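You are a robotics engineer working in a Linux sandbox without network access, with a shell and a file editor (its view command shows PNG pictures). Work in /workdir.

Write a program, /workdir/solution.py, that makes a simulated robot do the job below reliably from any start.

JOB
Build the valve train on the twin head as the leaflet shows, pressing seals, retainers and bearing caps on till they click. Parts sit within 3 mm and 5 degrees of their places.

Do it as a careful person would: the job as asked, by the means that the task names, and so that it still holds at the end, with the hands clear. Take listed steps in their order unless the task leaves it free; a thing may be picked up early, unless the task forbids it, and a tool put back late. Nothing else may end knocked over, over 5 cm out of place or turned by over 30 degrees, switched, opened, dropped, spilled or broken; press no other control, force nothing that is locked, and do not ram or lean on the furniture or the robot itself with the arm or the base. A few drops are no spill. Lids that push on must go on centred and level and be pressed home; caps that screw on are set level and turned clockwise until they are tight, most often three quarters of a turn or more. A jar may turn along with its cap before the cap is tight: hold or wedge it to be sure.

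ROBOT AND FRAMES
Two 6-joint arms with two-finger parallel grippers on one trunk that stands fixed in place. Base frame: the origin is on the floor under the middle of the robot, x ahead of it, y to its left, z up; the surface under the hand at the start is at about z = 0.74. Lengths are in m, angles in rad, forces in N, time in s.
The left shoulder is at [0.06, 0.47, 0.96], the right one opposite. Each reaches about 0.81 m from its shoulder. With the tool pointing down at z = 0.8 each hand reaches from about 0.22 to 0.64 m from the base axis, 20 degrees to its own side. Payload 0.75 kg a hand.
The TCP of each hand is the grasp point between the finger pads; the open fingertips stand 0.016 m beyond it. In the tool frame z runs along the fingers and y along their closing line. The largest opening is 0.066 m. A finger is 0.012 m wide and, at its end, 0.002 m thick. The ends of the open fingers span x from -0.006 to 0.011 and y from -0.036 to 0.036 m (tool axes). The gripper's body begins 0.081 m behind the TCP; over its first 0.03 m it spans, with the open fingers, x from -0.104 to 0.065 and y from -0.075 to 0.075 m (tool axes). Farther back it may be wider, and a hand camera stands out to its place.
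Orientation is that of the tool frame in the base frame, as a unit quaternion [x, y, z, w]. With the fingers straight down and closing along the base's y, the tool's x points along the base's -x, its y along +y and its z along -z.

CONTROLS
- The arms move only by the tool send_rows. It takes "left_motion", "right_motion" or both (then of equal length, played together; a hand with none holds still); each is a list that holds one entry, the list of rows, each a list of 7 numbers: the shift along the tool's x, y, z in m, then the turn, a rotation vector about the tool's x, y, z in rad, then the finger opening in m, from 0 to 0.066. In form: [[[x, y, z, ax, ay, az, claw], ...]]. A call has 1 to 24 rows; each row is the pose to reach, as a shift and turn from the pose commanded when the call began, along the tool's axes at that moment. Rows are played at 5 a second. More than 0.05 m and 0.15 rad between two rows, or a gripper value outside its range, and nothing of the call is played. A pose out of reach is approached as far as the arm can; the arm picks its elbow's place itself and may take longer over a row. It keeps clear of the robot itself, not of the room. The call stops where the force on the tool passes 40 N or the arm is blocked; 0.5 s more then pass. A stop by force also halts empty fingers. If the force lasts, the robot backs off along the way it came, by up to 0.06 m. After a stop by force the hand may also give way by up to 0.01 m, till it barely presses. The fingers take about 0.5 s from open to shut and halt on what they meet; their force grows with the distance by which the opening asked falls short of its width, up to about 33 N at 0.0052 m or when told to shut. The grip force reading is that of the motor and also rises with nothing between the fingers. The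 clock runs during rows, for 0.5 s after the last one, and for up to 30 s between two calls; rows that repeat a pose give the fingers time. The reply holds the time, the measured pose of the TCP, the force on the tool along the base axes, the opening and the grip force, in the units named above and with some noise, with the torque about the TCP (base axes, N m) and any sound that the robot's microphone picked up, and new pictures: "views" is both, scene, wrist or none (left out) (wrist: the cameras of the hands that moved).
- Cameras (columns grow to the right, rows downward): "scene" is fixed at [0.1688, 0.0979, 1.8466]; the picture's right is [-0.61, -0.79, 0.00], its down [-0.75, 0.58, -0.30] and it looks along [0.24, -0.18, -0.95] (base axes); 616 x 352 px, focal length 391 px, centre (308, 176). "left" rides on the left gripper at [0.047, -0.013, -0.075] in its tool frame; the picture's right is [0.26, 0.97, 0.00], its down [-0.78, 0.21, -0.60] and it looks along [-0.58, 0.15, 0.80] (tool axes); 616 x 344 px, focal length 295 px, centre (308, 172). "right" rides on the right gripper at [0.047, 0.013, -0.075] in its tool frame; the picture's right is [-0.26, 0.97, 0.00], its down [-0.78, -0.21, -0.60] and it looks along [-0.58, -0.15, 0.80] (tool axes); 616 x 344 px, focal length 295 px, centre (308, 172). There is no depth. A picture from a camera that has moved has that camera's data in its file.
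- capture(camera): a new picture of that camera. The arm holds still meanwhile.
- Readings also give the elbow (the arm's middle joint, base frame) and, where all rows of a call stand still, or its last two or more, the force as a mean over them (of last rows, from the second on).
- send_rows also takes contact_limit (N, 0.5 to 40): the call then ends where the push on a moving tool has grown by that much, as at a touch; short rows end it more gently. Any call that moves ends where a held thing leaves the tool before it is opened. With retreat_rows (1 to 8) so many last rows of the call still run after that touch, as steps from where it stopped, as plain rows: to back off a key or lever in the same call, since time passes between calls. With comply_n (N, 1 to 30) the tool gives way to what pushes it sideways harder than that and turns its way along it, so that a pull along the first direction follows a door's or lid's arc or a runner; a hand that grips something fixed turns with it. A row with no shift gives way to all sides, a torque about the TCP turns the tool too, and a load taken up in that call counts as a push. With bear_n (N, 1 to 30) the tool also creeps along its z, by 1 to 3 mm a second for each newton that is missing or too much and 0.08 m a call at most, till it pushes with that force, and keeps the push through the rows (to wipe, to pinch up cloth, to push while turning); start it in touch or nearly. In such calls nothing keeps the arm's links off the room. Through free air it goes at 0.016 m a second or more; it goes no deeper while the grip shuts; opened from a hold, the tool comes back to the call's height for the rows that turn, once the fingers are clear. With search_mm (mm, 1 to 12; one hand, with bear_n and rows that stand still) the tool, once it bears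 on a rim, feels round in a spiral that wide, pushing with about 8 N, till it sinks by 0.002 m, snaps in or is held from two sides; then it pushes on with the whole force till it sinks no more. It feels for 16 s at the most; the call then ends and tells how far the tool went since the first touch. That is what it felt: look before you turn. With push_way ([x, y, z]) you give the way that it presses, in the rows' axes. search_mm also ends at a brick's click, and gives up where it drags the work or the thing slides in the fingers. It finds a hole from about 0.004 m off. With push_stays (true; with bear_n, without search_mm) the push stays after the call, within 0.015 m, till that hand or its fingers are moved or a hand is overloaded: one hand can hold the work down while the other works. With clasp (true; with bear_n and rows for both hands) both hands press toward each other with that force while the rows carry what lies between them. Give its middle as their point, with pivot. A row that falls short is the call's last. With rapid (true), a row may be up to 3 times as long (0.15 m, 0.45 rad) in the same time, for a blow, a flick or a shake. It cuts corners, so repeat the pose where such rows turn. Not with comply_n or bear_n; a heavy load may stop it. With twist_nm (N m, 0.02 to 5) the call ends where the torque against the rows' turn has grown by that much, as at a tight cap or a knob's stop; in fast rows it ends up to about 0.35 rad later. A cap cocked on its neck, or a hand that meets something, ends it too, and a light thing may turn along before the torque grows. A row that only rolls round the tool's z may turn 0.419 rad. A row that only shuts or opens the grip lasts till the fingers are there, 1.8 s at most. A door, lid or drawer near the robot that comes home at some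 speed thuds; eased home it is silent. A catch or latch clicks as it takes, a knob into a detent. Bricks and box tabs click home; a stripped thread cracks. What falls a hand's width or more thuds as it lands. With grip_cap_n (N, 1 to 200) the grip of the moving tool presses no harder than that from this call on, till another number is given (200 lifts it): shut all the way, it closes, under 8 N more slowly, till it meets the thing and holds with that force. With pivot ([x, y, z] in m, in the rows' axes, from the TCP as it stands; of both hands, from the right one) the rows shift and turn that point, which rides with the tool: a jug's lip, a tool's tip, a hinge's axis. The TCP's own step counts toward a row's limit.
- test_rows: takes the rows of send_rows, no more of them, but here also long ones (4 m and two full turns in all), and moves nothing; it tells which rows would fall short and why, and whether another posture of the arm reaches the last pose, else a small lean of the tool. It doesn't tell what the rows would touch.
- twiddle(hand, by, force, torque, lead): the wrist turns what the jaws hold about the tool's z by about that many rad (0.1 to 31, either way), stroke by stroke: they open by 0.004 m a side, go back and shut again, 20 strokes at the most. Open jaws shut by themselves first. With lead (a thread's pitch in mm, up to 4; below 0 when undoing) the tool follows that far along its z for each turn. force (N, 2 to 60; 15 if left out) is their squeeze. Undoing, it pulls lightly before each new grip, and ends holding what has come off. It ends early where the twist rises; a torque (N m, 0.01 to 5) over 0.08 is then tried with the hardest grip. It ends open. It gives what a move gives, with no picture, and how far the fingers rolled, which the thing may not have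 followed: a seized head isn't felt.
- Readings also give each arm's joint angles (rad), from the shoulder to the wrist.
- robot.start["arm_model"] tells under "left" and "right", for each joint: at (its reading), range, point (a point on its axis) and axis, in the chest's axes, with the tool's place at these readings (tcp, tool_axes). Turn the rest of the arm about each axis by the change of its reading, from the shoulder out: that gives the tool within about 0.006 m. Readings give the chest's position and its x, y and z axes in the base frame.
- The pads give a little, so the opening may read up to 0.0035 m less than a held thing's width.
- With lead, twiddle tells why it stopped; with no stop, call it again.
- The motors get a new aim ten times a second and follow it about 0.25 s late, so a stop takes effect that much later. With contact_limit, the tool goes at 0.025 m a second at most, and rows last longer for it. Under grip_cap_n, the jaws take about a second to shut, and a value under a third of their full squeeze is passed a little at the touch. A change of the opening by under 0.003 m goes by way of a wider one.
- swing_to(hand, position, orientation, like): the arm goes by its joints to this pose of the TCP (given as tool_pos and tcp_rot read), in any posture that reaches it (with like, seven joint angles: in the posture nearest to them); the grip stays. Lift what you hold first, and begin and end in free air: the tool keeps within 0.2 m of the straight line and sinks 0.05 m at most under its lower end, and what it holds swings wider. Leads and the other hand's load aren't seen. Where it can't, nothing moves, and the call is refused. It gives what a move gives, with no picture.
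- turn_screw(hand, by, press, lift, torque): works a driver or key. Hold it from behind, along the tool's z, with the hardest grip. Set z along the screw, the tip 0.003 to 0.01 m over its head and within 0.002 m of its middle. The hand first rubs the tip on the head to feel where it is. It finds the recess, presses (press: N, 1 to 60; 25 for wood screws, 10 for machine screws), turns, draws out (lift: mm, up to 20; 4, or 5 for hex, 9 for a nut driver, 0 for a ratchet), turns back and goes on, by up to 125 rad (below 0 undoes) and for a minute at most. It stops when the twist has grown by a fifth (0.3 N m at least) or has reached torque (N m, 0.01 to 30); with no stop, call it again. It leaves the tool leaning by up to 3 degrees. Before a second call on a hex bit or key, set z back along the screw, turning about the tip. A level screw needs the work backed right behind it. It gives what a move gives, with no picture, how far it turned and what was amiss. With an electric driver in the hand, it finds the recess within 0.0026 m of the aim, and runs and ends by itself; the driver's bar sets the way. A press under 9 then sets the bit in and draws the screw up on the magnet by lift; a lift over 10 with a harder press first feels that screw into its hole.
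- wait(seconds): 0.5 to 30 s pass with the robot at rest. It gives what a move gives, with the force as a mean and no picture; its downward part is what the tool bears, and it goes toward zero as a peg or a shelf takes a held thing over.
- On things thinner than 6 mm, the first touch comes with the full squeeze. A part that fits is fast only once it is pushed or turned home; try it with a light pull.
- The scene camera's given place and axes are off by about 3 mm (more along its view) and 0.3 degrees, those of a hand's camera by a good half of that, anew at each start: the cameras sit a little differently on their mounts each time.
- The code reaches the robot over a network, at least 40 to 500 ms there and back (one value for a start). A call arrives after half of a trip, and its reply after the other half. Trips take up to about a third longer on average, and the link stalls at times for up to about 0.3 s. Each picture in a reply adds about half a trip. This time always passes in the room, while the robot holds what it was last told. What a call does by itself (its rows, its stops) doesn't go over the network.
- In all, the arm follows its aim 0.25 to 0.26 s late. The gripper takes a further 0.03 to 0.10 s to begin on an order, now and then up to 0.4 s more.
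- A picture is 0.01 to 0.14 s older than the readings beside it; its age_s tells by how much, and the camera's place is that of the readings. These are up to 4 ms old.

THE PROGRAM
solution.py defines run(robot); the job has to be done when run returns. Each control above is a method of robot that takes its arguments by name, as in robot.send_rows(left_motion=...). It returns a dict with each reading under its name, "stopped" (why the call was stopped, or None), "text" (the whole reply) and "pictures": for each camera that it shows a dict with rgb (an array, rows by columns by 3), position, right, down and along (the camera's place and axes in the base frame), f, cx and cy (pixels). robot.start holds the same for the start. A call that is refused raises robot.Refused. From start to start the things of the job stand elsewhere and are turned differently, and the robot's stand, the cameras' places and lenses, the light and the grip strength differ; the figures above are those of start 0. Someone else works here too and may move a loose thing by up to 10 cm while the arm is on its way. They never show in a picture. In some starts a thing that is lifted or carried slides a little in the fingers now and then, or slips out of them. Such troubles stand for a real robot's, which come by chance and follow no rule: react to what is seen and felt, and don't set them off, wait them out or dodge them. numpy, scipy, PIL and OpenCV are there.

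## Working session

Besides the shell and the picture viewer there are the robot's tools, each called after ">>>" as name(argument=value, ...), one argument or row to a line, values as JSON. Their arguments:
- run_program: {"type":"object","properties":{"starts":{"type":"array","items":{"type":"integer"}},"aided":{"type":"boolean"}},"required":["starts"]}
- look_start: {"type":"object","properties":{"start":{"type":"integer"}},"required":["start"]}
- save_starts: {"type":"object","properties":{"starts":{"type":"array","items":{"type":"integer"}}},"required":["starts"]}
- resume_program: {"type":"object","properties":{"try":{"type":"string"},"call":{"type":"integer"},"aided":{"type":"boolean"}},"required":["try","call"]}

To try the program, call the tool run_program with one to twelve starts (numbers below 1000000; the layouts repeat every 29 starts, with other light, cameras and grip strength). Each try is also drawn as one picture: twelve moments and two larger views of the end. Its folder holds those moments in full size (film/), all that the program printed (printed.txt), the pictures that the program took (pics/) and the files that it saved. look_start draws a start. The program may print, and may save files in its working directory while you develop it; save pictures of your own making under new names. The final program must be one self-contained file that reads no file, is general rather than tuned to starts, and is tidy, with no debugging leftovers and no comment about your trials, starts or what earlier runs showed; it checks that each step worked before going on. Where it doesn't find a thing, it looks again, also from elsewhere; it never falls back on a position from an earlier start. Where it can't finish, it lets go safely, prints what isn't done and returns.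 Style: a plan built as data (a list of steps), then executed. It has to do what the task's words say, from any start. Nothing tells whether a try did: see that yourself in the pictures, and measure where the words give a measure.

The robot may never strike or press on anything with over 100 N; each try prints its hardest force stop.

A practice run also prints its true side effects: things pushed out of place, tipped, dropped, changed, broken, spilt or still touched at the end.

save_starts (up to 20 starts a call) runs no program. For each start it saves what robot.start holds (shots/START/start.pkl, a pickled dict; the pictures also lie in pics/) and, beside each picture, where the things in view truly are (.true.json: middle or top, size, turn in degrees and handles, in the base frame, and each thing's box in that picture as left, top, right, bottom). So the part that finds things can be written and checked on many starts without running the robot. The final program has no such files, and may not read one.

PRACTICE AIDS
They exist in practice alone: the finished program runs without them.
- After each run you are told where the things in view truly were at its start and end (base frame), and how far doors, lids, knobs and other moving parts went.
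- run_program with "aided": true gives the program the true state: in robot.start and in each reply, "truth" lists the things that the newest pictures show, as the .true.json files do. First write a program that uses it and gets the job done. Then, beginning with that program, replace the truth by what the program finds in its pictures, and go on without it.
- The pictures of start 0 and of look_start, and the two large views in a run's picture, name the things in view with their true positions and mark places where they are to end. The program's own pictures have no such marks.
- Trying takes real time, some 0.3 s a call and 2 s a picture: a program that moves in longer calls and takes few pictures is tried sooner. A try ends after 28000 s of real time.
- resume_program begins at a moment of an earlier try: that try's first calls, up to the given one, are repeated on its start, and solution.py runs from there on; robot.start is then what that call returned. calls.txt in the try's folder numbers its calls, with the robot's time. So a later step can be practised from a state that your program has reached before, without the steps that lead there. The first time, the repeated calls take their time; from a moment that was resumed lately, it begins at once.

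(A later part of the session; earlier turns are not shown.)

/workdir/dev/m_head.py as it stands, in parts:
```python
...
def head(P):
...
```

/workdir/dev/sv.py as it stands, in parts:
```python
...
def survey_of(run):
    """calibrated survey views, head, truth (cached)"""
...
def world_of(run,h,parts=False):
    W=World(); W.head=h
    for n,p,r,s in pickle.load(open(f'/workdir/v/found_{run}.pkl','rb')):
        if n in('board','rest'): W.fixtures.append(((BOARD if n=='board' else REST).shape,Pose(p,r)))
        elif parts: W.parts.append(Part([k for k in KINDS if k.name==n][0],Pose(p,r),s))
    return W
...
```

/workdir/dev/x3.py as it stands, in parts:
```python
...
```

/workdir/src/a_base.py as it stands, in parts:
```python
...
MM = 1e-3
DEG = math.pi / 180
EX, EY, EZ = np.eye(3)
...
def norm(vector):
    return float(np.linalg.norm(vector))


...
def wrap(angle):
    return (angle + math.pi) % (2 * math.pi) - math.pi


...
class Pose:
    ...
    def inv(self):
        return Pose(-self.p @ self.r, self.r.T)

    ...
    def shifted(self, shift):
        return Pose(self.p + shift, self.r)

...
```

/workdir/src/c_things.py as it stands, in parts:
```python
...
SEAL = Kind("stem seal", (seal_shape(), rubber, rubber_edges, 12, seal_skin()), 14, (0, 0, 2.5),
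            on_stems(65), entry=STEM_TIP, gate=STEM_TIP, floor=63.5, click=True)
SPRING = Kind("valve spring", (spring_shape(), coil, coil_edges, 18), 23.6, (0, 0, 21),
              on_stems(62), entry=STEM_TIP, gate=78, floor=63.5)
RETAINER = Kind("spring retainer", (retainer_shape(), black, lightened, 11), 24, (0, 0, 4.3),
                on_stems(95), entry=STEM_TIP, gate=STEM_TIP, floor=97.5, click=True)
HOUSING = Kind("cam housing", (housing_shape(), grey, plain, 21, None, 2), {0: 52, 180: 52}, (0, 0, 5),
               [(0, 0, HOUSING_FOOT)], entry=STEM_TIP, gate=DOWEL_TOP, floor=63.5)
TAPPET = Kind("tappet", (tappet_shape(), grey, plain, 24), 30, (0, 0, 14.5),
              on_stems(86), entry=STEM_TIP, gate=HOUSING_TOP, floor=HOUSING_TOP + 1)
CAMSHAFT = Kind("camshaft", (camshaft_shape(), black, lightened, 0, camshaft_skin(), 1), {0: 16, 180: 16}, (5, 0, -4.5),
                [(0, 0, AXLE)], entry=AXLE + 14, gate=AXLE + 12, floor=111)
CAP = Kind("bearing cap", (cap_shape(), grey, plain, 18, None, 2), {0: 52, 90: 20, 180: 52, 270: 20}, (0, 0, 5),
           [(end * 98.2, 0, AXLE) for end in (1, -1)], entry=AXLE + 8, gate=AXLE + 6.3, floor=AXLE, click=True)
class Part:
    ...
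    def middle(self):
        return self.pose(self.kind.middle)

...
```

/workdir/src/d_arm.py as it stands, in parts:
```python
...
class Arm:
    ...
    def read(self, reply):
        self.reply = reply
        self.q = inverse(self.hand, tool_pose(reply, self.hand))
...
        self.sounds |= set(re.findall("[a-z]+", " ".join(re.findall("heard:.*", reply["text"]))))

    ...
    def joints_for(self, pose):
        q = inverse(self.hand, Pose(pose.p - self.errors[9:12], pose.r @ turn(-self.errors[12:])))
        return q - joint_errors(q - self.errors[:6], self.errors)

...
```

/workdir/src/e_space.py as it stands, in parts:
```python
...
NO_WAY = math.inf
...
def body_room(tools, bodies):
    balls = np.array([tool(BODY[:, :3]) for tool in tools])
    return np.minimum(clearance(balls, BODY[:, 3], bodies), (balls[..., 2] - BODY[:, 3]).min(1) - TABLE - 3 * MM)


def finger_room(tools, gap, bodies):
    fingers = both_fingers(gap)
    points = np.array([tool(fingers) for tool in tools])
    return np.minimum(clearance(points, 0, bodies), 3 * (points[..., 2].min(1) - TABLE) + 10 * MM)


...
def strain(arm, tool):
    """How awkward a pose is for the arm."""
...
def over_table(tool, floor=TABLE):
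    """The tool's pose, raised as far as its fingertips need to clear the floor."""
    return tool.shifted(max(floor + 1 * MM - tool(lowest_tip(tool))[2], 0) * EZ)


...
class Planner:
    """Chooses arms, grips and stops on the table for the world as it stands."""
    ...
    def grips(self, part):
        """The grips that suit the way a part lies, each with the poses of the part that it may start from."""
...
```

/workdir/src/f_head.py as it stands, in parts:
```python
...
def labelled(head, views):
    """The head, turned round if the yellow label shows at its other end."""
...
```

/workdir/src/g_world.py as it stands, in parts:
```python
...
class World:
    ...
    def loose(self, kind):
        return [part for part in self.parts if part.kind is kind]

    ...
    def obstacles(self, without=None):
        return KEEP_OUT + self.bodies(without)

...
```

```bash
        return moves

    def seating(self, pickup, seat):
        arm, grip, kind = pickup.arm, pickup.grip, pickup.part.kind
        if not 0 <= grip.tilt < UPRIGHT or grip.azimuth % math.pi:
            return Move()
        key = (arm, seat, grip.azimuth, grip.tilt)
        if key not in self.known:
            poses = [self.world.head @ seat @ level(0, 0, 0, spin) for spin in kind.spins]
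            short = max(kind.floor + 2 * MM - kind.tips[2], 0) * EZ
            cost, pose = self.cheapest(arm, [pose.shifted(short) for pose in poses], grip, grip.parting,
                                       self.world.obstacles(without=pickup.part))
            self.known[key] = cost, pose and pose.shifted(-short)
        cost, target = self.known[key]
        cost += pickup.cost + (grip.tilt / (22 * DEG)) ** 2
        return Move(cost, arm, pickup.part, grip, pickup.source, target, seat)

    def onward(self, part, original, seats):
        """What it would still cost to seat a part from where it is to be put down."""
        pickups = self.pickups(part, original)
        if part.lean < UPRIGHT:
            return by_cost(self.seating(pickup, seat) for pickup in pickups for seat in seats).cost
        return 20 + min((p.cost for p in pickups if abs(p.grip.tilt) < UPRIGHT), default=NO_WAY)

    @staticmethod
    def setdown(grip):
        """The lean at which a part so held can be let go, and the lean at which it then comes to rest."""
        rest = 0 if abs(grip.tilt) < 66 * DEG else math.copysign(math.pi / 2, grip.tilt)
        return grip.tilt - np.clip(grip.tilt - rest, -42 * DEG, 48 * DEG), rest

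    def staging(self, part, seats):
        """The best carry to a free spot on the table from which the part is nearer to being seated."""
        kind, best = part.kind, Move()
        bodies = self.world.obstacles(without=part)
        pickups = sorted(self.pickups(part), key=lambda move: move.cost + 3 * min(abs(move.grip.tilt), 1.4) ** 2)[:5]
        spots, onward = self.world.free_spots(part), {}
        for pickup, (x, y, headings) in itertools.product(pickups, spots):
            lean, rest = self.setdown(pickup.grip)
            poses = [resting(kind, x, y, heading, lean) for heading in headings]
            tools = [over_table(pose @ pickup.grip.tool) for pose in poses]
            costs = pickup.cost + reach_costs(pickup.arm, tools, pickup.grip.opening, bodies)
            costs += 20 * abs(lean - rest) + abs(pickup.grip.tilt - lean)
            for i in np.argsort(costs)[:1 if kind.round and not rest else 6]:
                if costs[i] + (20 if rest else 0) < best.cost:
                    key = (x, y, rest, headings[i] if rest or not kind.round else 0)
                    if key not in onward:
                        onward[key] = self.onward(Part(kind, resting(kind, x, y, key[3], rest)), part, seats) if seats else 0
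                    if costs[i] + onward[key] < best.cost:
                        best = Move(costs[i] + onward[key], pickup.arm, part, pickup.grip, pickup.source, poses[i])
        return best

    def clearing(self, parts):
        """A carry that takes the nearest neighbour of one of the parts out of the way."""
        def gap(other):
            return min(other.kind.shape.distance(other.pose.inv(part.middle[None]))[0] for part in parts)

        neighbours = sorted((other for other in self.world.parts if other not in parts and gap(other) < 0.1), key=gap)
        moves = (self.staging(other, []) for other in neighbours)
        return next((move for move in moves if move.cost < NO_WAY), None)

    def next_move(self, parts, seats):
        """Shares the parts out over the seats, and returns the easiest carry that this calls for."""
        table = [[by_cost(self.seating(pickup, seat) for pickup in pickups) for seat in seats]
                 for pickups in map(self.pickups, parts)]
        costs = np.array([[min(move.cost, self.DETOUR) - 3 * part.score for move in row] for part, row in zip(parts, table)])
        for i, j in sorted(zip(*linear_sum_assignment(costs)), key=lambda pair: costs[pair]):
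            move = table[i][j]
            if move.cost >= self.DETOUR:
                staged = self.staging(parts[i], [seats[j]])
                move = staged if staged.cost + 3 < move.cost else move
            if move.cost < NO_WAY:
                return move
        return self.clearing(parts)
'''
s=s.replace('NO_WAY = math.inf\n','NO_WAY = math.inf\nUPRIGHT = 55 * DEG\nHEADINGS = np.arange(16) * math.pi / 8\n')
open('src/e_space.py','w').write(s)

s=open('src/h_find.py').read()
def sub(a,b):
    global s
    assert a in s,a; s=s.replace(a,b,1)
sub('''        ways += [(resting(looks, x, y, downhill, lean * DEG, floors.min()), 6, 0.95) for lean in (18, 36)]
    usual = 1 if looks in (SEAL, SPRING) else 0.8
    headings = around[::2] if looks is SEAL else around[:8] if looks.round else (heading, heading + math.pi)
    ways += [(resting(looks, x, y, way, math.pi / 2, floor), 3, usual) for way in headings[::1 if usual == 1 else 2]]
    return ways + [(resting(looks, x, y, heading, math.pi, floor), 0.7, usual)] * (looks is not SPRING)
''','''        leans = (18, 36, 65, -65) if looks is SPRING else (18, 36)
        ways += [(resting(looks, x, y, downhill, lean * DEG, floors.min()), 6, 0.95) for lean in leans]
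    usual = 1 if looks in (SEAL, SPRING) else 0.9 if looks in world.dropped else 0.6
    headings = HEADINGS[:8] if looks is SPRING else HEADINGS[::2] if looks.round else (heading, heading + math.pi)
    ways += [(resting(looks, x, y, way, math.pi / 2, floor), 3, usual) for way in headings if usual > 0.6]
    return ways + [(resting(looks, x, y, heading, math.pi, floor), 0.7, usual)] * (looks is not SPRING)
''')
sub('''    around = np.arange(16) * math.pi / 8
    floors = world.floor(x + 0.65 * looks.size[0] * np.cos(around), y + 0.65 * looks.size[0] * np.sin(around))
''','''    floors = world.floor(x + 0.65 * looks.size[0] * np.cos(HEADINGS), y + 0.65 * looks.size[0] * np.sin(HEADINGS))
''')
sub('np.exp(1j * around[floors','np.exp(1j * HEADINGS[floors')
a=s.index('def identify(')
s=s[:a]+'''def likeliest(parts):
    return max(parts, key=lambda part: part.score)


def identify(looks, views, world, ways, without=None):
    """The thing in the likeliest of some postures at one spot, with a score from 0 to 1."""
    first = ways[0][0]
    spot = first(looks.middle)
    blockers = [body for body in world.bodies(without) if body[0].distance(body[1].inv(spot[None]))[0] < 0.08]
    views = sorted(((view, merit(view, looks, first, blockers)) for view in views), key=lambda pair: -pair[1])
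    views = [pair for pair in views[:2] if pair[1] > 0.4 * views[0][1]]
    if not views:
        return Part(looks, first, 0)
    tried = []
    for pose, play, usual in ways:
        score, pose = try_posture(looks, views, pose, play, blockers)
        tried.append(Part(looks, pose, score * usual))
        if tried[0].score > 0.8:
            break
    best = likeliest(tried)
    if looks.round and 0.2 < best.score < 0.8:
        score, pose = try_posture(looks, views, best.pose, 12, blockers)
        best = likeliest([best, Part(looks, pose, score * 0.8 * ways[tried.index(best)][2])])
    best.score *= 0.6 ** sum(kind is looks and norm(place - best.middle) < 0.012 for kind, place in world.phantoms)
    if looks is SPRING and best.lean > math.pi / 2:
        best.pose = best.pose @ END_FOR_END
    return best


def collides(part, bodies):
    """Whether a part would stand in one of the bodies."""
    core = part.pose(part.kind.middle + 0.45 * (corners_of(part.kind, 3) - part.kind.middle))
    return any((shape.distance(pose.inv(core)) < -1.5 * MM).mean() > 0.15 for shape, pose in bodies)


def find(looks, views, world, count, area=WHOLE_TABLE, without=None):
    """Up to so many things of one kind that the views show and the world doesn't know, the likeliest first."""
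    fallen = looks in world.dropped
    seeds = Overview(looks, views, world, area, TABLE + (0.2 if fallen else 8 * MM)).seeds(2 * count + 4)
    spots = [postures(looks, world, *seed) for seed in seeds]
    spots += [[(world.head @ seat, 2, 1)] for seat in (world.free_seats(looks) if fallen else ())]
    found, bodies = [], world.bodies(without)
    for part in sorted((identify(looks, views, world, ways, without) for ways in spots), key=lambda part: -part.score):
        others = [(looks.shape, other.pose) for other in found]
        if part.score > 0.15 and not collides(part, others + bodies * (world.seat_under(part) is None)):
            found.append(part)
    return found[:count]
'''
open('src/h_find.py','w').write(s)
s=open('src/g_world.py').read()
sub('''    def book_seated(''','''    def seat_under(self, part):
        """The free seat in which a part lies, if it does."""
        for seat in self.free_seats(part.kind) if part.kind in self.dropped else ():
            off = part.like(self.head @ seat).step_from(self.head @ seat)
            if norm(off[:3]) < 4 * MM and norm(off[3:]) < 5 * DEG:
                return seat
        return None

    def book_seated(''')
open('src/g_world.py','w').write(s)
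E
git rm -q --cached src/i_job.py 2>/dev/null; rm src/i_job.py
cat > src/i_place.py <<'E'


# ---------------------------------------------------------------- getting about, and looking

# Places of the left tool (x, y, z, azimuth, tilt) from which its camera covers its half of the table.
SURVEY = ((0.50, 0.30, 0.95, -15, -25), (0.50, 0.40, 0.95, 30, -12), (0.45, 0.55, 0.95, -105, -25),
          (0.58, 0.45, 1.00, -90, -33), (0.25, 0.55, 0.95, -105, -25), (0.25, 0.45, 1.00, -75, -37),
          (0.25, 0.25, 1.00, -105, -25), (0.40, 0.25, 0.98, -75, 0), (0.50, 0.20, 0.98, -90, 0),
          (0.45, 0.20, 0.98, -120, -12), (0.50, 0.20, 0.98, -135, -12))
# How those places change from one survey to the next.
VARIANTS = ((0, 0, 0, 0, 0), (-0.02, 0.03, 0, 20, 6), (0, 0.02, 0, -20, 6), (-0.03, 0.05, 0.02, 35, 12))
PARKED = (0.40, 0.52, 1.0, 8, 0)
# Above everything that lies loose.
HEADROOM = TABLE + 65 * MM
# The kinds in the order in which they are looked for: the large and the coloured ones first.
SOUGHT = (HOUSING, CAMSHAFT, SPRING, SEAL, RETAINER, CAP, TAPPET)
SURE = 0.35


class Mishap(Exception):
    """Something did not go as planned."""


def mirrored(arm, x, y, z, azimuth, tilt):
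    side = 1 if arm.hand == "left" else -1
    return Pose((x, side * y, z), leaning(side * azimuth * DEG, tilt * DEG))


def lifted(arm, q, height):
    """The posture q with the shoulder raised till the tool is at least that high."""
    q = q.copy()
    for _ in range(3):
        pose = arm.pose_at(q)
        out = norm((pose.p - WRIST * pose.r[:, 2] - SHOULDERS[arm.hand])[:2])
        rise = np.clip((height - pose.p[2]) / max(out, 0.2), 0, 0.4)
        q[1] -= rise
        q[4] = min(q[4] + rise * math.cos(q[3]), HIGHEST[4])
    return q


def within_limits(arm, pose):
    return np.clip(arm.joints_for(pose), LOWEST, HIGHEST)


class Workplace:
    """The arms, and what they know of the table."""

    def __init__(self, robot):
        self.arms = [Arm(robot, hand) for hand in HANDS]
        self.world = World()
        self.surveys = 0

    def travel(self, arm, goal, load=None, without=None, look=False):
        """Goes to the goal by the lowest way that clears everything. load: points of what is held."""
        arm.anchor()
        bodies, end = self.world.obstacles(without), within_limits(arm, goal)
        points = both_fingers(max(arm.claw, arm.gap))[::3]
        points = points if load is None else np.vstack([points, load])
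        for height in np.r_[0, np.arange(0.84, 1.07, 0.035)]:
            corners = [arm.q, lifted(arm, arm.q, height), lifted(arm, end, height), end]
            path = [q for a, b in zip(corners, corners[1:]) if norm(b - a) > 1e-3 for q in arm.sweep(a, b)] or [end]
            fine = [arm.q] + [a + (b - a) * s for a, b in zip([arm.q] + path, path) for s in (0.34, 0.67, 1)]
            tools = [arm.pose_at(q) for q in fine]
            moved = np.array([tool(points) for tool in tools])
            room = np.minimum(np.minimum(clearance(moved, 0, bodies), body_room(tools, bodies)),
                              moved[..., 2].min(1) - HEADROOM + 22 * MM)
            away = [np.linalg.norm(moved[:, 0, :2] - moved[i, 0, :2], axis=1) for i in (0, -1)]
            needed = np.minimum(np.minimum(room[0] + away[0] / 4, room[-1] + away[1] / 4) - 3 * MM, 22 * MM)
            if (room >= needed).all():
                break
        note("travel", arm.hand, height, len(path), (room - needed).min() / MM)
        if arm.run(path, rest=int(look), look=look):
            raise Mishap("the arm was stopped on its way")

    def park(self, but=None):
        for arm in self.arms:
            if arm is not but and norm(arm.pose.p - mirrored(arm, *PARKED).p) > 0.05:
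                self.travel(arm, mirrored(arm, *PARKED))

    def both_to(self, place, look=False):
        for arm in self.arms:
            arm.anchor()
        paths = {arm: arm.sweep(arm.q, within_limits(arm, mirrored(arm, *place))) for arm in self.arms}
        play_together({arm: arm.aims_for(path) for arm, path in paths.items()}, 1, look)

    def survey(self):
        """Both hands look over the whole table, each time from other places."""
        if self.world.head:
            self.park()
        views = []
        for place in np.add(SURVEY, VARIANTS[self.surveys % len(VARIANTS)]):
            self.both_to(place, look=True)
            views += [arm.look() for arm in self.arms]
        self.both_to(PARKED)
        self.surveys += 1
        return views

    def get_bearings(self):
        """Finds the head, learns from it how the arms err, and finds all that lies about."""
        world, views, sightings = self.world, [], []
        while min(sum(s.arm is arm for s in sightings) for arm in self.arms) < 2:
            if self.surveys == len(VARIANTS):
                raise Mishap("the head is not to be seen")
            for view in self.survey():
                views.append(view)
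                fit = find_head(view)
                sightings += [Sighting(view, fit)] if fit.share > 0.5 and fit.count > 150 else []
        head = calibrate(self.arms, sightings)
        for view in views:
            view.pose = view.arm.pose_at(view.q) @ view.arm.mount
        world.head = labelled(head, views)
        note("head", len(sightings), world.head.p / MM, world.head.yaw / DEG)
        world.fixtures += [(BOARD.shape, level(*b.pose.p[:2], TABLE, b.pose.yaw)) for b in find(BOARD, views, world, 1)]
        self.take_stock(views)
        cradled = [part for part in world.loose(CAMSHAFT) if part.pose.p[2] > TABLE + 23 * MM]
        for rest in cradled or find(REST, views, world, 1):
            world.fixtures.append((REST.shape, level(*rest.pose.p[:2], TABLE, rest.pose.yaw)))

    def take_stock(self, views):
        """Finds anew all parts that are not yet seated."""
        world = self.world
        world.parts = []
        for kind in SOUGHT:
            count = len(world.free_seats(kind))
            world.parts += find(kind, views, world, count) if count else []
            note("stock", kind.name, *[brief(part) for part in world.loose(kind)])

    def look_around(self, spot):
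        """Close views of a spot, one after the other, from sides that differ as much as they can."""
        bodies, options = self.world.obstacles(), []
        for arm, tilt in itertools.product(self.arms, (-25, -5, 15)):
            sight = arm.mount((0, 0, 0.24))
            tools = [Pose(spot - r @ sight, r) for r in (leaning(heading, tilt * DEG) for heading in HEADINGS)]
            tools = [over_table(tool, HEADROOM) for tool in tools]
            costs = reach_costs(arm, tools, OPEN, bodies, 0) + crowding(finger_room(tools, OPEN, bodies), 15 * MM, 30 * MM)
            costs += [0.03 * tilt + 5 * hidden(spot[None], tool(arm.mount.p), bodies, -15 * MM)[0] for tool in tools]
            options += [(cost, arm, tool) for cost, tool in zip(costs, tools) if cost < NO_WAY]
        used = []
        for _ in range(3 if options else 0):
            _, arm, tool = min(options, key=lambda o: o[0] + sum(3 * math.cos(o[2].yaw - yaw) for yaw in used))
            used.append(tool.yaw)
            self.park(but=arm)
            self.travel(arm, tool, look=True)
            yield arm.look()

    def spot(self, part, views, reach):
        """The part as the views show it, where it was or within reach of there."""
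        seen = identify(part.kind, views, self.world, [(part.pose, 0.7 + 5 * (part.lean > 4 * DEG), 0.95)], part)
        area = part.middle[:2] + np.outer((-1, 1), (1, 1)) * (reach + part.kind.size.max() / 2)
        seen = likeliest([seen] + find(part.kind, views, self.world, 1, area, part))
        note("spot", brief(part), "->", brief(seen))
        mark(views[-1], part.kind, seen.pose)
        return seen

    def seek(self, part):
        """Looks from several sides for a part that is not where it was, and forgets it if it doesn't show."""
        views = []
        for view in self.look_around(part.middle):
            views.append(view)
            seen = self.spot(part, views, 0.13)
            if seen.score > (0.55 if len(views) == 1 else SURE):
                part.pose, part.score = seen.pose, seen.score
                return
        self.world.phantoms.append((part.kind, part.middle))
        self.world.parts.remove(part)
E
cat > src/j_carry.py <<'E'


# ---------------------------------------------------------------- carrying one part

class Astray(Mishap):
    """The part is not where it was taken to be."""


def in_axes(weight, r):
    """A weight matrix given in the axes r, in base axes."""
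    both = np.kron(np.eye(2), r)
    return both @ weight @ both.T


class Carry:
    """One move in the doing: takes the part, then seats it or sets it down."""

    STEP = 4.5 * MM

    def __init__(self, place, move):
        self.place, self.world, self.move = place, place.world, move
        self.arm, self.part, self.grip, self.kind = move.arm, move.part, move.grip, move.part.kind
        self.head = self.world.head
        self.held = None

    def do(self):
        self.place.park(but=self.arm)
        if not self.approach():
            return
        try:
            self.take()
            if self.move.seat:
                self.seat()
            else:
                self.set_down(self.move.target)
        except Mishap:
            self.withdraw()
            raise

    # ---- picking up

    @property
    def grasp(self):
        return over_table(self.part.pose @ self.grip.tool)

    def approach(self):
        """Looks at the part from close above. Returns whether the move still suits the way it lies."""
        arm, part, source = self.arm, self.part, self.move.source
        part.pose, arm.claw = source, OPEN
        hover = (self.grasp @ Pose((8 * MM, 0, -45 * MM))).shifted((0.08 if self.kind.large else 0.02) * EZ)
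        self.place.travel(arm, hover, look=True)
        seen = self.place.spot(part, [arm.look()], 0.02)
        if seen.score < SURE:
            raise Astray("it is not where it was seen")
        part.pose, part.score = seen.like(source), seen.score
        change = part.pose.step_from(source)
        if norm(change[:3]) > 15 * MM or norm(change[3:]) > 15 * DEG:
            return False
        for other in self.world.parts:
            if other is not part and norm(other.middle - part.middle) < 0.07:
                other.pose = other.pose.shifted(change[:3] * (1, 1, 0))
        note("change", change / U6)
        bodies = self.world.obstacles(without=part)
        return finger_room([self.grasp], self.grip.opening, bodies)[0] > -1.5 * MM

    def take(self):
        arm, part, kind, grip = self.arm, self.part, self.kind, self.grip
        top = part.pose(corners_of(kind))[:, 2].max()
        rise = np.clip(top + 4 * MM - self.grasp(lowest_tip(self.grasp))[2], 8 * MM, 22 * MM)
        arm.claw = grip.opening
        arm.run(arm.straight(self.grasp.shifted(rise * EZ)), rest=1, look=True)
        view = arm.look()
        play = 0.7 + 3 * (part.lean > 4 * DEG)
        fit = fit_thing(kind, [view], part.pose, spread(2, play, 2, 0.8), reaches_for(view, part.pose, 3 * MM),
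                        self.world.bodies(without=part))
        note("mouth", fit.share, fit.count, likeness(kind, view, fit.pose)[0], fit.pose.step_from(part.pose) / U6)
        mark(view, kind, fit.pose)
        if fit.share < 0.15:
            raise Astray("it has gone from between the fingers")
        part.pose = Part(kind, fit.pose).like(part.pose)
        goal = self.grasp
        arm.run(arm.straight(goal.shifted(1 * MM * EZ), step=8 * MM))
        miss = arm.settle(goal, PAD, np.array([1.3, 1.3, 0.8]) * MM)
        note("at", miss / MM, arm.force)
        if miss[2] < -2.5 * MM:
            self.fail_grip("the fingers met something on their way down")
        arm.grip(0)
        note("shut", arm.gap / MM, arm.miss(goal, PAD) / MM)
        if not self.gripping:
            self.fail_grip("the fingers did not close on it")
        held, pad = arm.pose.inv @ part.pose, grip.tool(PAD)
        across = held.r @ about_z(grip.azimuth) @ EY
        self.held = held.nudged(np.r_[0, -held(pad)[1], 0, turn_of(turn_between(across, EY))], held(pad))
        self.rise()

    def fail_grip(self, why):
        self.world.failed_grips.append(self.grasp)
        raise Astray(why)

    @property
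    def gripping(self):
        return self.arm.claw == 0 and abs(self.arm.gap - self.grip.width + 1 * MM) < 3 * MM

    def check_grip(self):
        if not self.gripping:
            raise Astray("it has slipped out of the fingers")

    @property
    def load(self):
        return self.held(corners_of(self.kind, 3))

    def rise(self):
        """Goes straight up till the fingers, and what they hold, are clear of what stands below."""
        arm = self.arm
        points = arm.pose(self.load if self.gripping else lowest_tip(arm.pose)[None])
        tops = [pose(np.array(shape.bounds))[:, 2].max() for shape, pose in self.world.bodies(without=self.part)
                if shape.distance(pose.inv(points)).min() < 0.03]
        height = max(max(tops, default=0) + 15 * MM, HEADROOM) - points[:, 2].min()
        arm.run(arm.straight(arm.pose.shifted(max(height, 10 * MM) * EZ), step=15 * MM))

    def carry_to(self, tool):
        self.check_grip()
        try:
            self.place.travel(self.arm, tool, self.load, self.part, look=True)
        finally:
            self.check_grip()

    def withdraw(self):
        """After a mishap: puts back what is still held, and takes the open hand out of the way."""
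        arm = self.arm
        if self.held and self.gripping:
            self.rise()
            self.set_down(self.move.source)
            return
        if self.held:
            self.world.dropped.add(self.kind)
            x, y, _ = (arm.pose @ self.held)(self.kind.middle)
            self.part.pose = resting(self.kind, x, y, (arm.pose @ self.held).yaw, 0, float(self.world.floor(x, y)))
        arm.grip(max(self.grip.parting, arm.gap + 4 * MM))
        self.rise()
        arm.grip(OPEN)

    # ---- putting down

    def sight_part(self, view, distance):
        """Sees how the part sits in the fingers."""
        tool, pad = self.arm.pose, self.held.inv(PAD)
        sigma = np.r_[np.array([3, 0.5, 3]) * MM, np.array([1, 6, 1]) * DEG]
        guess = tool @ self.held
        fit = fit_thing(self.kind, [view], guess, in_axes(np.diag(sigma ** -2.0), tool.r), reaches_for(view, guess, distance),
                        pivot=pad)
        held = tool.inv @ Part(self.kind, fit.pose).like(guess)
        note("hold", fit.share, fit.count, (held @ Pose(pad)).step_from(self.held @ Pose(pad)) / U6)
        mark(view, self.kind, fit.pose)
        self.held = held

    def set_down(self, target):
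        arm, kind = self.arm, self.kind
        self.carry_to((target @ self.held.inv).shifted(0.06 * EZ))
        self.sight_part(arm.look(), 4 * MM)
        goal = over_table(target @ self.held.inv)
        arm.run(arm.straight(goal.shifted(6 * MM * EZ)))
        self.check_grip()
        arm.run(arm.straight(goal.shifted(-2 * MM * EZ), step=3 * MM))
        note("set", -arm.miss(goal, PAD) / MM, arm.force)
        self.part.pose = target
        if not kind.large:
            lean = round(self.part.lean / (math.pi / 2)) * math.pi / 2
            heading = math.atan2(target.r[1, 2], target.r[0, 2]) if lean == math.pi / 2 else target.yaw
            x, y, _ = self.part.middle
            self.part.pose = resting(kind, x, y, heading, lean, float(self.world.floor(x, y)))
        arm.ease()
        self.held = None
        arm.grip(self.grip.opening)
        self.rise()

    # ---- seating

    @property
    def target(self):
        """Where the part belongs, by the latest sight of the head."""
        return self.head @ self.world.head.inv @ self.move.target

    def tool_for(self, height):
        return (self.target @ self.held.inv).shifted(height * EZ)

    @property
    def height(self):
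        return (self.arm.pose @ self.held).p[2] - self.target.p[2]

    def sight_head(self, view, distance, blockers):
        """Sees where the head stands as this arm, in this posture, reckons."""
        springs = [(SPRING.shape, self.head @ seat) for kind, seat in self.world.seated if kind is SPRING]
        pivot = self.move.seat
        shapes = [(shape, pivot.inv @ seat) for shape, seat in self.world.assembly() if shape is not SPRING.shape]
        fit = fit_edges([view], shapes, self.head @ pivot, spread(1.5, 0.4), reaches_for(view, self.target, distance),
                        blockers + springs)
        note("head", fit.share, fit.count, fit.pose.step_from(self.head @ pivot) / U6)
        mark(view, shapes, fit.pose, blockers + springs)
        self.head = fit.pose @ pivot.inv

    def sight(self, distance):
        view = self.arm.look()
        self.check_grip()
        self.sight_part(view, distance)
        self.sight_head(view, distance, [(self.kind.shape, self.arm.pose @ self.held)])

    def centre(self, height):
        """Brings the part's foot exactly over its seat."""
        arm, goal = self.arm, self.tool_for(height)
        half = np.zeros(3) if self.kind.round else 0.4 * self.kind.size * (1, 1, 0)
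        ends = self.held([half, -half])
        turns = np.array([0.4, 0.4, 0.15] if self.kind.large else [1, 1, 3 if self.kind.round else 0.6])
        for _ in range(6):
            note("centre", arm.miss(goal, ends)[:2 - self.kind.round] / MM)
            if np.linalg.norm(arm.miss(goal, ends)[:, :2], axis=1).max() < 0.5 * MM:
                break
            arm.nudge(goal, self.held.p, np.r_[np.array([0.25, 0.25, 1.2]) * MM, turns * DEG])

    def lower(self, end):
        """Lowers the part step by step to a height over its seat. Returns whether nothing held it up."""
        start = self.height
        for height in np.linspace(start, end, max(math.ceil((start - end) / self.STEP), 1) + 1)[1:]:
            before = self.height
            stopped = self.arm.run([self.arm.joints_for(self.tool_for(height))])
            note("lower", height / MM, -self.arm.miss(self.tool_for(0), self.held.p) / MM, self.arm.force)
            self.check_grip()
            if stopped or (self.height - height > self.STEP and before - self.height < 1.5 * MM):
                return False
        return self.height - max(end, 0) < 3.5 * MM

    def feel_round(self):
        """Lets the arm feel for the fit. Returns whether the part sank, and takes the seat to be where it did."""
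        arm, before = self.arm, self.height
        arm.play([], rest=4, bear_n=8, search_mm=3, push_way=(arm.pose.r.T @ -EZ).tolist())
        note("felt", -arm.miss(self.tool_for(0), self.held.p) / MM, arm.force)
        self.check_grip()
        if before - self.height < 1.8 * MM:
            return False
        self.head = self.head.shifted(-arm.miss(self.tool_for(0), self.held.p) * (1, 1, 0))
        return True

    def insert(self):
        """From above the seat: takes aim and goes down as far as the fingers can. Returns whether it got there."""
        arm, kind = self.arm, self.kind
        self.sight(4 * MM)
        arm.run(arm.straight(self.tool_for(kind.entry + 5 * MM)), rest=1, look=True)
        self.sight(2 * MM)
        if kind.entry - kind.gate > 5 * MM:
            self.centre(kind.entry + 4 * MM)
            if not self.lower(kind.gate + 4 * MM):
                return False
            self.sight(2 * MM)
        self.centre(kind.gate + 3.5 * MM)
        tool = self.tool_for(0)
        end = max(kind.floor + 0.5 * MM - tool(lowest_tip(tool))[2] + self.target.p[2], -1.5 * MM)
        if not (self.lower(end) or (self.feel_round() and self.lower(end))):
            return False
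        if kind.click and end <= 0:
            self.press(self.held.p)
        return True

    def press(self, point):
        """Presses harder bit by bit till the part clicks."""
        arm = self.arm
        for _ in range(7):
            if self.clicked or arm.force[2] > 26 or arm.push(point, 2.5 * MM):
                break
            note("press", arm.pose(point)[2] / MM - self.target.p[2] / MM, arm.force)

    @property
    def clicked(self):
        return "snap" in self.arm.sounds and "pop" not in self.arm.sounds

    def press_on_top(self):
        """Presses a part that has been let go with the fingertips on its top."""
        arm, top = self.arm, self.target(self.kind.shape.bounds[1] * EZ)
        tip = lowest_tip(arm.pose)
        touch = arm.pose.shifted(top - arm.pose(tip))
        arm.run(arm.straight(arm.pose.shifted((top[2] + 8 * MM - arm.pose(tip)[2]) * EZ)))
        arm.run(arm.straight(touch.shifted(7 * MM * EZ)))
        arm.settle(touch.shifted(7 * MM * EZ), tip, np.array([0.8, 0.8, 2]) * MM)
        arm.grip(min(0.55 * self.grip.width, 16 * MM))
        arm.sounds.clear()
        arm.run(arm.straight(touch.shifted(-1 * MM * EZ), step=3 * MM))
        self.press(tip)
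        arm.ease()
        arm.run(arm.straight(arm.pose.shifted(6 * MM * EZ)))
        arm.grip(self.grip.parting)

    def seat(self):
        arm, kind = self.arm, self.kind
        for _ in range(3):
            self.carry_to(self.tool_for(kind.entry + 22 * MM))
            arm.sounds.clear()
            if self.insert():
                break
            arm.ease()
            self.rise()
        else:
            self.world.failed_grips.append(self.tool_for(0))
            raise Mishap("it does not go into its seat")
        arm.ease()
        self.held, self.part.pose = None, self.target
        arm.grip(self.grip.parting)
        if kind.click and not self.clicked:
            self.press_on_top()
        self.rise()
        self.confirm()

    def confirm(self):
        """Books the part as seated if it shows in its seat and has clicked where it must."""
        arm, kind = self.arm, self.kind
        arm.grip(OPEN, look=True)
        view = arm.look()
        self.sight_head(view, 3 * MM, [(kind.shape, self.target)])
        blockers = [(shape, self.head @ seat) for shape, seat in self.world.assembly()]
        fit = fit_thing(kind, [view], self.target, spread(1, 2, 1, 3), reaches_for(view, self.target, 4 * MM), blockers)
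        off = Part(kind, fit.pose).like(self.target).step_from(self.target)
        note("confirm", self.clicked, fit.share, fit.count, likeness(kind, view, fit.pose)[0], off / U6)
        mark(view, kind, fit.pose, blockers)
        if kind.click and not self.clicked:
            self.world.dropped.add(kind)
            raise Astray("it has not clicked")
        self.world.book_seated(self.part, self.move.seat)
E
cat > src/k_plan.py <<'E'


# ---------------------------------------------------------------- the plan

Step = namedtuple("Step", "kind words")
PLAN = [Step(SEAL, "press the four stem seals on, green side up, till they click"),
        Step(SPRING, "set the four valve springs over the stems"),
        Step(RETAINER, "press the four spring retainers on till they click"),
        Step(HOUSING, "set the cam housing on its dowels"),
        Step(TAPPET, "put the four tappets in, closed side up"),
        Step(CAMSHAFT, "lay the camshaft in, its sprocket at the label's end"),
        Step(CAP, "press the two bearing caps on till they click")]


def install(place, kind):
    """Fills all seats of a kind, looking again and trying again where need be."""
    world, searches = place.world, 0
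    for _ in range(12 + 5 * len(kind.seats)):
        for part in world.loose(kind):
            if world.seat_under(part) and not kind.click:
                world.book_seated(part, world.seat_under(part))
        parts, seats = world.loose(kind), world.free_seats(kind)
        if not seats:
            return
        move = Planner(place.arms, world).next_move(parts, seats) if parts else None
        try:
            if move:
                note("==", move.part.kind.name, move.arm.hand, "cost", move.cost, "tilt", move.grip.tilt / DEG, brief(move.part), "to", move.seat.p / MM if move.seat else move.target.p * 100)
                carry_out(place, move)
            elif searches < len(VARIANTS):
                searches += 1
                place.take_stock(place.survey())
            else:
                break
        except Mishap as mishap:
            print(f"{kind.name}: {mishap}")
            note("MISHAP", mishap)
    if world.free_seats(kind):
        raise Mishap(f"{len(world.free_seats(kind))} of {len(kind.seats)} seats for a {kind.name} are still empty")


def carry_out(place, move):
    try:
        Carry(place, move).do()
    except Astray as mishap:
        print(f"{move.part.kind.name}: {mishap}")
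        note("ASTRAY", mishap)
        place.seek(move.part)


def run(robot):
    place, steps = Workplace(robot), list(PLAN)
    try:
        place.get_bearings()
        while steps:
            install(place, steps[0].kind)
            print("Done:", steps.pop(0).words)
        place.park()
    except Mishap as mishap:
        print("Giving up:", mishap)
        for step in steps:
            print("Not done:", step.words)
E
python - <<'E'
s=open('src/d_arm.py').read()
def sub(a,b):
    global s
    assert a in s,a; s=s.replace(a,b,1)
sub('''        self.gap = reply[self.hand + "_finger_gap"]
''','''        self.gap, self.force = reply[self.hand + "_finger_gap"], np.array(reply[self.hand + "_wrist_force"])
''')
sub('''    def nudge(self''','''    def settle(self, goal, point, within):
        """Corrects till a point of the tool is within so much of the goal along each axis. Returns what it misses by."""
        for _ in range(3):
            if (abs(self.miss(goal, point)) > within).any():
                self.play(self.aims_for([self.joints_for(goal)], sticking=True))
        return self.miss(goal, point)

    def nudge(self''')
open('src/d_arm.py','w').write(s)
E
cat > dev/x3.py <<'E'

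import pickle,sys,time
SPY=None
U6=np.array([MM]*3+[DEG]*3)
def brief(p): return '%.2f(%.0f,%.0f,%.0f|%.0f)'%(p.score,*(p.middle-(0,0,TABLE))/MM,p.lean/DEG)
def fmt(a):
    with np.printoptions(precision=1,suppress=True,linewidth=200): return ' '.join(str(round(float(x),2) if isinstance(x,(float,np.floating)) else x).replace('\n','') for x in a)
def note(*a):
    if SPY: print(f'[{SPY.n} {SPY.t:.0f}s]',fmt(a),file=SPY.f,flush=True)
def shape_name(s): return next(n for n,v in globals().items() if n.isupper() and (v is s or getattr(v,'shape',None) is s))
def mark(view,what,pose,blockers=()):
    if SPY:
        B=[(what.shape,pose)] if isinstance(what,Looks) else [(s,pose@p) for s,p in what]
        pk=lambda B:[(shape_name(s),p.p,p.r) for s,p in B]
        SPY.marks.append((SPY.n,view.arm.hand,view.pose.p,view.pose.r,view.mat,pk(B),pk(blockers)))
class Spy:
    """dev only: logs every call"""
    def __init__(s,robot):
        s.r=robot; s.start=robot.start; s.Refused=robot.Refused; s.n=0; s.marks=[]; s.lf=open('log.pks','wb'); s.keep('start',{},robot.start); s.f=open('notes.txt','w')
    def keep(s,name,kw,r):
        q={k:v for k,v in r.items() if k!='pictures'}; q['pictures']={c:{k:v for k,v in p.items() if k!='rgb'} for c,p in (r.get('pictures') or {}).items()}
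        pickle.dump((name,kw,q),s.lf); s.lf.flush(); s.t=r.get('time',0)
    def __getattr__(s,name):
        def call(**kw):
            try: r=getattr(s.r,name)(**kw)
            except s.Refused as e: note('  REFUSED',name,str(e)[:300]); raise
            s.n+=1; s.keep(name,kw,r)
            x=[l for l in r['text'].split('\n') if not l.startswith(('left_','right_','chest','time','taken','stops so')) and 'joints allow' not in l and l.strip()]
            if x or r.get('stopped'): note('  !',r.get('stopped'),' / '.join(x)[:300])
            return r
        return call
def spied(run):
    def wrapped(robot):
        global SPY
        SPY=Spy(robot); init=Workplace.__init__
        def keep(s,r): init(s,r); SPY.place=s
        Workplace.__init__=keep
        try: run(SPY)
        finally:
            note('cpu',time.process_time()); w=SPY.place.world
            pickle.dump(dict(marks=SPY.marks,errors=[a.errors for a in SPY.place.arms],head=w.head and (w.head.p,w.head.r),fixtures=[(shape_name(s),p.p,p.r) for s,p in w.fixtures]),open('marks.pkl','wb'))
    return wrapped
E
cat > mk.sh <<'E'
#!/bin/sh
cd /workdir
if [ "$1" = final ]; then cat src/*.py | grep -v '^ *\(note\|mark\)(' > solution.py
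else cat src/*.py dev/x3.py $1 > solution.py; echo 'run=spied(run)' >> solution.py; fi
python -c "import solution"; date
E
python - <<'E'
s=open('/workdir/dev/geo.py').read()
s=s.replace("src/[a-i]_*.py","src/*.py")
s=s.replace("""    L=pickle.load(open(f'/workdir/runs/{run}/log.pkl','rb'))
    class Lazy""","""    L=getlog(run)
    class Lazy""")
s=s.replace("def replay(run):","""def getlog(run):
    import os
    fn=f'/workdir/runs/{run}/log.pk'
    if os.path.exists(fn+'l'): return pickle.load(open(fn+'l','rb'))
    L=[]; f=open(fn+'s','rb')
    try:
        while 1: L.append(pickle.load(f))
    except (EOFError,pickle.UnpicklingError): return L
def replay(run):""")
open('/workdir/dev/geo.py','w').write(s)
s=open('/workdir/dev/sv.py').read()
s=s.replace("[:len(SURVEY)]","[:7 if int(run[:3])<=12 else len(SURVEY)]")
open('/workdir/dev/sv.py','w').write(s)
s=open('/workdir/dev/an1.py').read()
s=s.replace("pickle.load(open(f'runs/{run}/log.pkl','rb'))","getlog(run)").replace("rows=kw[h+'_motion'][0]","rows=kw.get(h+'_motion',[[[0]]])[0]")
open('/workdir/dev/an1.py','w').write(s)
E
cat > dev/t_plan.py <<'E'
exec(open('/workdir/dev/sv.py').read())
from multiprocessing import Pool
KINDS=SOUGHT
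def one(run):
    V,h,T,A=survey_of(run); W=world_of(run,labelled(h,V),True); out=run[4:]+':'; t0=time.process_time()
    for kind,_ in PLAN:
        out+=' | '+kind.name.split()[-1][:4]
        for _ in range(12):
            seats=W.free_seats(kind); parts=W.loose(kind)
            if not seats or not parts: break
            m=Planner(A,W).next_move(parts,seats)
            if m is None: out+=' NONE'+str([brief(p) for p in parts]); W.parts=[p for p in W.parts if p not in parts]; W.seated+=[(kind,s) for s in seats]; break
            out+=f" {'' if m.seat else '>' if m.part.kind is kind else 'CLEAR'}{m.arm.hand[0]}{m.grip.tilt/DEG:.0f}:{m.cost:.0f}"
            if m.seat: W.book_seated(m.part,m.seat)
            else:
                m.part.pose=m.target
                if m.part.lean>1:
                    z=m.target.r[:,2]; m.part.pose=resting(kind,*m.part.middle[:2],math.atan2(z[1],z[0]),math.pi/2)
    return out+f' [{time.process_time()-t0:.0f}s]'
with Pool(2) as P:
    for o in P.imap(one,[r for r in RUNS if len(sys.argv)<2 or r.split('start')[1] in sys.argv[1:]]): print(o)
E
./mk.sh; export OMP_NUM_THREADS=1; time python dev/t_plan.py
```

```text
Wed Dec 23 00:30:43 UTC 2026
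start0: | seal r4:1 r13:1 l22:2 l13:3 | spri l13:0 l22:1 l30:3 l37:4 | reta r4:1 l13:3 r30:5 >l140:23 l55:8 | hous r13:1 | tapp r4:1 l13:2 l22:3 l30:4 | cams r13:1 | cap r4:0 >r22:1 l13:1 [15s]
start11: | seal r4:1 l13:3 >l55:6 r4:2 CLEARl30:1 CLEARl22:1 CLEARl4:0 NONE['0.42(574,94,7|180)'] | spri r4:0 l13:1 r4:0 l22:1 | reta r4:1 r13:1 l13:2 l22:4 | hous r4:1 | tapp r4:1 l13:2 l22:2 l30:4 | cams r13:1 | cap r4:0 r37:4 [21s]
start19: | seal r4:1 l13:1 r13:2 r22:4 | spri r4:0 l13:1 l22:2 l37:4 | reta r4:1 l22:2 l30:4 CLEARr4:0 CLEARr4:0 NONE['0.35(346,-26,12|94)'] | hous r4:1 | tapp r13:2 r4:1 l22:3 l30:4 | cams r4:0 | cap r4:1 r13:1 [10s]
start23: | seal r4:1 r4:1 l13:3 l22:4 | spri l13:1 l22:1 l44:6 l49:7 | reta r13:1 l30:3 l22:3 r43:8 | hous r4:1 | tapp r4:2 l22:3 r37:4 l37:5 | cams r13:1 | cap r4:1 l48:7 [8s]
start19: | seal r4:1 l13:1 r13:2 r22:4 | spri r4:0 l13:1 l22:2 l37:4 | reta r4:1 l13:1 l22:3 CLEARr4:0 CLEARr4:0 NONE['0.39(346,-23,12|93)'] | hous r4:1 | tapp r13:2 r4:1 l22:3 l30:4 | cams r4:0 | cap r4:1 r13:1 [11s]
start1: | seal r4:1 r4:1 r13:1 l4:1 | spri r4:0 l22:1 l13:1 l30:2 | reta r4:1 l13:2 l22:2 l30:3 | hous r4:1 | tapp l13:2 l22:3 l30:3 l37:5 | cams r4:0 | cap r4:0 r22:2 [9s]
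start13: | seal l4:1 l13:1 l22:2 CLEARr30:1 NONE['0.58(561,-49,6|0)'] | spri r4:0 l4:0 l13:1 l51:7 | reta l4:1 r4:1 l13:2 l22:4 | hous r22:3 | tapp l4:2 l13:2 l22:3 l30:3 | cams r22:2 | cap l4:1 l48:7 [9s]
start17: | seal l4:1 l22:2 l22:2 >l-135:28 r55:9 | spri l4:0 l22:1 l4:0 l13:2 | reta l4:1 r4:1 l13:2 l13:3 | hous r13:2 | tapp l4:2 r4:1 l4:2 l22:3 | cams r13:1 | cap l4:0 r13:1 [11s]
start18: | seal l4:2 l4:3 l4:3 >l93:22 r48:7 | spri l4:0 l4:0 l13:1 l48:6 | reta l4:1 l4:1 l4:2 l13:2 | hous r22:2 | tapp l4:1 l4:1 l4:2 l22:3 | cams r22:2 | cap r4:1 >r30:4 l4:1 [15s]
start20: | seal l4:1 l13:1 l13:1 >l-135:28 >r-50:8 r13:1 | spri l4:0 r4:0 l4:0 l13:2 | reta r4:1 r4:1 l4:2 l4:2 | hous r22:6 | tapp l4:1 l4:2 l13:2 l22:3 | cams r13:1 | cap r22:1 r37:4 [14s]
start21: | seal l4:3 l4:3 l48:8 l49:8 | spri l4:0 l13:0 l13:1 r4:1 | reta l4:1 r4:1 l4:2 l43:6 | hous r4:4 | tapp l4:1 l4:2 r4:1 l22:3 | cams r4:0 | cap r4:1 r13:1 [12s]
start22: | seal r4:1 l13:1 l37:4 l22:4 | spri r4:0 l13:1 l22:2 r22:2 | reta r13:1 r4:1 r4:1 l30:3 | hous r4:1 | tapp l30:3 l22:4 l37:5 r30:5 | cams r4:0 | cap r4:0 r13:1 [11s]
start28: | seal r4:1 l13:1 l22:2 l30:5 | spri r4:0 l13:0 l22:1 l46:6 | reta l13:2 l22:2 l30:4 >l140:24 r48:8 | hous r13:2 | tapp l13:2 l30:4 r37:5 NONE['0.67(572,-22,12|1)'] | cams r13:1 | cap r4:0 r37:4 [11s]
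start3: | seal r4:1 r13:1 l13:1 l22:2 | spri l13:0 l22:1 l30:2 l43:8 | reta r4:1 r4:1 l22:2 l13:2 | hous r13:1 | tapp l22:3 l13:2 l30:3 l43:6 | cams r13:1 | cap r4:1 r37:4 [8s]
start4: | seal l13:3 l22:4 l30:4 l43:9 | spri l13:1 r22:1 l30:2 l22:2 | reta r4:1 l13:2 l22:4 r37:6 | hous r4:1 | tapp r4:1 r4:2 l13:3 l22:3 | cams r4:0 | cap r4:0 >r-12:1 l13:1 [11s]
start6: | seal r4:1 l13:1 l4:1 l4:2 | spri l4:0 l4:0 r30:2 l51:8 | reta l4:1 r4:1 l13:1 l4:2 | hous r13:1 | tapp l4:1 l13:2 l13:2 l22:3 | cams >r37:2 r13:1 | cap r4:1 r37:4 [9s]
start9: | seal r4:1 l22:4 l30:6 l48:8 | spri r4:0 l22:1 l30:3 l49:8 | reta r4:1 r13:1 l22:2 l37:4 | hous r4:1 | tapp l30:4 r30:4 l37:5 l43:6 | cams r4:0 | cap r4:1 [6s]
real	1m41.636s
user	3m15.069s
sys	0m0.328s
```

```bash
cd /workdir; export OMP_NUM_THREADS=1; cat > dev/t10.py <<'E'
exec(open('/workdir/dev/sv.py').read())
for run,kind,xy in (('012_start13',SEAL,(.561,-.049)),('012_start28',TAPPET,(.572,-.022)),('008_start11',SEAL,(.574,.094))):
    V,h,T,A=survey_of(run); W=world_of(run,labelled(h,V),True)
    if kind is TAPPET:
        W.seated=[(k,s) for k in (SEAL,SPRING,RETAINER,HOUSING) for s in k.seats]; W.parts=[p for p in W.parts if p.kind in (TAPPET,CAMSHAFT,CAP)]
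    p=min(W.loose(kind),key=lambda p:norm(p.middle[:2]-xy)); print(run,'head',W.head.p,W.head.yaw/DEG,brief(p),'in head frame',W.head.inv(p.middle)/MM,[brief(o) for o in W.parts if o is not p and norm(o.middle-p.middle)<.1])
    B=W.obstacles(p)
    for a in A:
        for g,poses in Planner(A,W).grips(p):
            tools=[over_table(q@g.tool) for q in poses]; s=np.array([max(strain(a,t),strain(a,t.shifted(.05*EZ))) for t in tools]); ok=s<NO_WAY
            if ok.any():
                br=body_room(tools,B)/MM; fr=finger_room(tools,g.opening,B)/MM; i=np.argmax(np.where(ok,br,-99))
                print('  ',a.hand,round(g.tilt/DEG),'n',ok.sum(),'best body',br[i].round(),'finger',fr[i].round(),'strain',s[i].round(1),'az',round(wrap(tools[i].yaw+math.pi)/DEG),'q',a.joints_for(tools[i]))
E
python dev/t10.py
```

```text
Traceback (most recent call last):
  File "/workdir/dev/t10.py", line 3, in <module>
    V,h,T,A=survey_of(run); W=world_of(run,labelled(h,V),True)
                              ~~~~~~~~^^^^^^^^^^^^^^^^^^^^^^^^
  File "<string>", line 29, in world_of
NameError: name 'KINDS' is not defined. Did you mean: 'HANDS'?
```

```bash
cd /workdir; export OMP_NUM_THREADS=1; sed -i 's/in KINDS if/in SOUGHT if/' dev/sv.py; python dev/t10.py
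```

```text
012_start13 head [ 0.47 -0.    0.74] -89.99166634861574 0.58(561,-49,6|0) in head frame [46.23 87.17  6.26] ['0.74(611,-84,8|0)']
   left 43 n 1 best body -30.0 finger -22.0 strain 0.5 az -45 q [-0.83  1.18  0.78  0.1   0.41 -0.03]
   left 48 n 3 best body -35.0 finger -22.0 strain 0.9 az -60 q [-0.76  1.18  0.85 -0.58  0.36  0.84]
   right -25 n 5 best body 1.0 finger -9.0 strain 0.6 az -105 q [0.6  1.13 0.78 0.39 0.91 2.3 ]
   right 22 n 4 best body -6.0 finger -10.0 strain 0.3 az 60 q [ 0.64  1.13  0.75  0.22  0.9  -0.45]
   right 30 n 6 best body 1.0 finger -10.0 strain 0.3 az 75 q [ 0.58  1.09  0.86  0.5   0.81 -0.93]
   right 37 n 7 best body -5.0 finger 1.0 strain 0.5 az 90 q [ 0.52  1.17  0.75  0.72  0.96 -1.33]
   right 43 n 5 best body -9.0 finger 1.0 strain 0.5 az 90 q [ 0.5   1.15  0.84  0.88  0.91 -1.48]
   right 48 n 5 best body -6.0 finger 1.0 strain 0.5 az 90 q [ 0.48  1.15  0.89  1.02  0.89 -1.61]
012_start28 head [ 0.47 -0.05  0.74] -89.45642450064022 0.67(572,-22,12|1) in head frame [-24.93  99.44  11.77] ['0.75(636,-71,12|1)', '0.62(607,50,12|0)']
   left 37 n 1 best body -17.0 finger -12.0 strain 0.3 az -45 q [-0.79  1.18  0.69  0.04  0.6   0.05]
   left 43 n 3 best body -22.0 finger -14.0 strain 0.4 az -60 q [-0.72  1.14  0.81 -0.41  0.48  0.69]
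   left 48 n 2 best body -29.0 finger -17.0 strain 1.0 az -60 q [-0.71  1.11  0.93 -0.65  0.35  0.92]
   right -25 n 2 best body -21.0 finger -3.0 strain 1.9 az -120 q [0.66 1.18 0.63 0.21 0.93 2.71]
   right 30 n 4 best body -10.0 finger -6.0 strain 0.3 az 60 q [ 0.65  1.13  0.76  0.29  0.79 -0.5 ]
   right 37 n 5 best body -16.0 finger -7.0 strain 0.4 az 76 q [ 0.59  1.14  0.77  0.6   0.8  -1.01]
   right 43 n 6 best body -21.0 finger -8.0 strain 0.4 az 76 q [ 0.57  1.11  0.9   0.81  0.71 -1.22]
   right 48 n 4 best body -23.0 finger -11.0 strain 0.5 az 75 q [ 0.55  1.1   0.97  1.01  0.66 -1.42]
008_start11 head [ 0.47 -0.05  0.74] -89.55729743034613 0.42(574,94,7|180) in head frame [-142.6   102.51    6.65] ['0.43(530,166,23|0)', '0.69(619,122,5|0)', '0.67(589,52,12|0)']
   left 140 n 6 best body 21.0 finger 0.0 strain 0.5 az 105 q [-0.49  1.    1.16 -0.81  0.63 -1.69]
   left 148 n 8 best body 30.0 finger 7.0 strain 0.4 az 90 q [-0.5   1.13  0.82 -0.53  0.96 -1.76]
   left -145 n 8 best body 20.0 finger 6.0 strain 0.4 az -90 q [-0.49  1.13  0.84 -0.6   0.95  1.42]
   left -135 n 6 best body 19.0 finger -4.0 strain 0.5 az -90 q [-0.45  1.12  0.94 -0.85  0.91  1.66]
```

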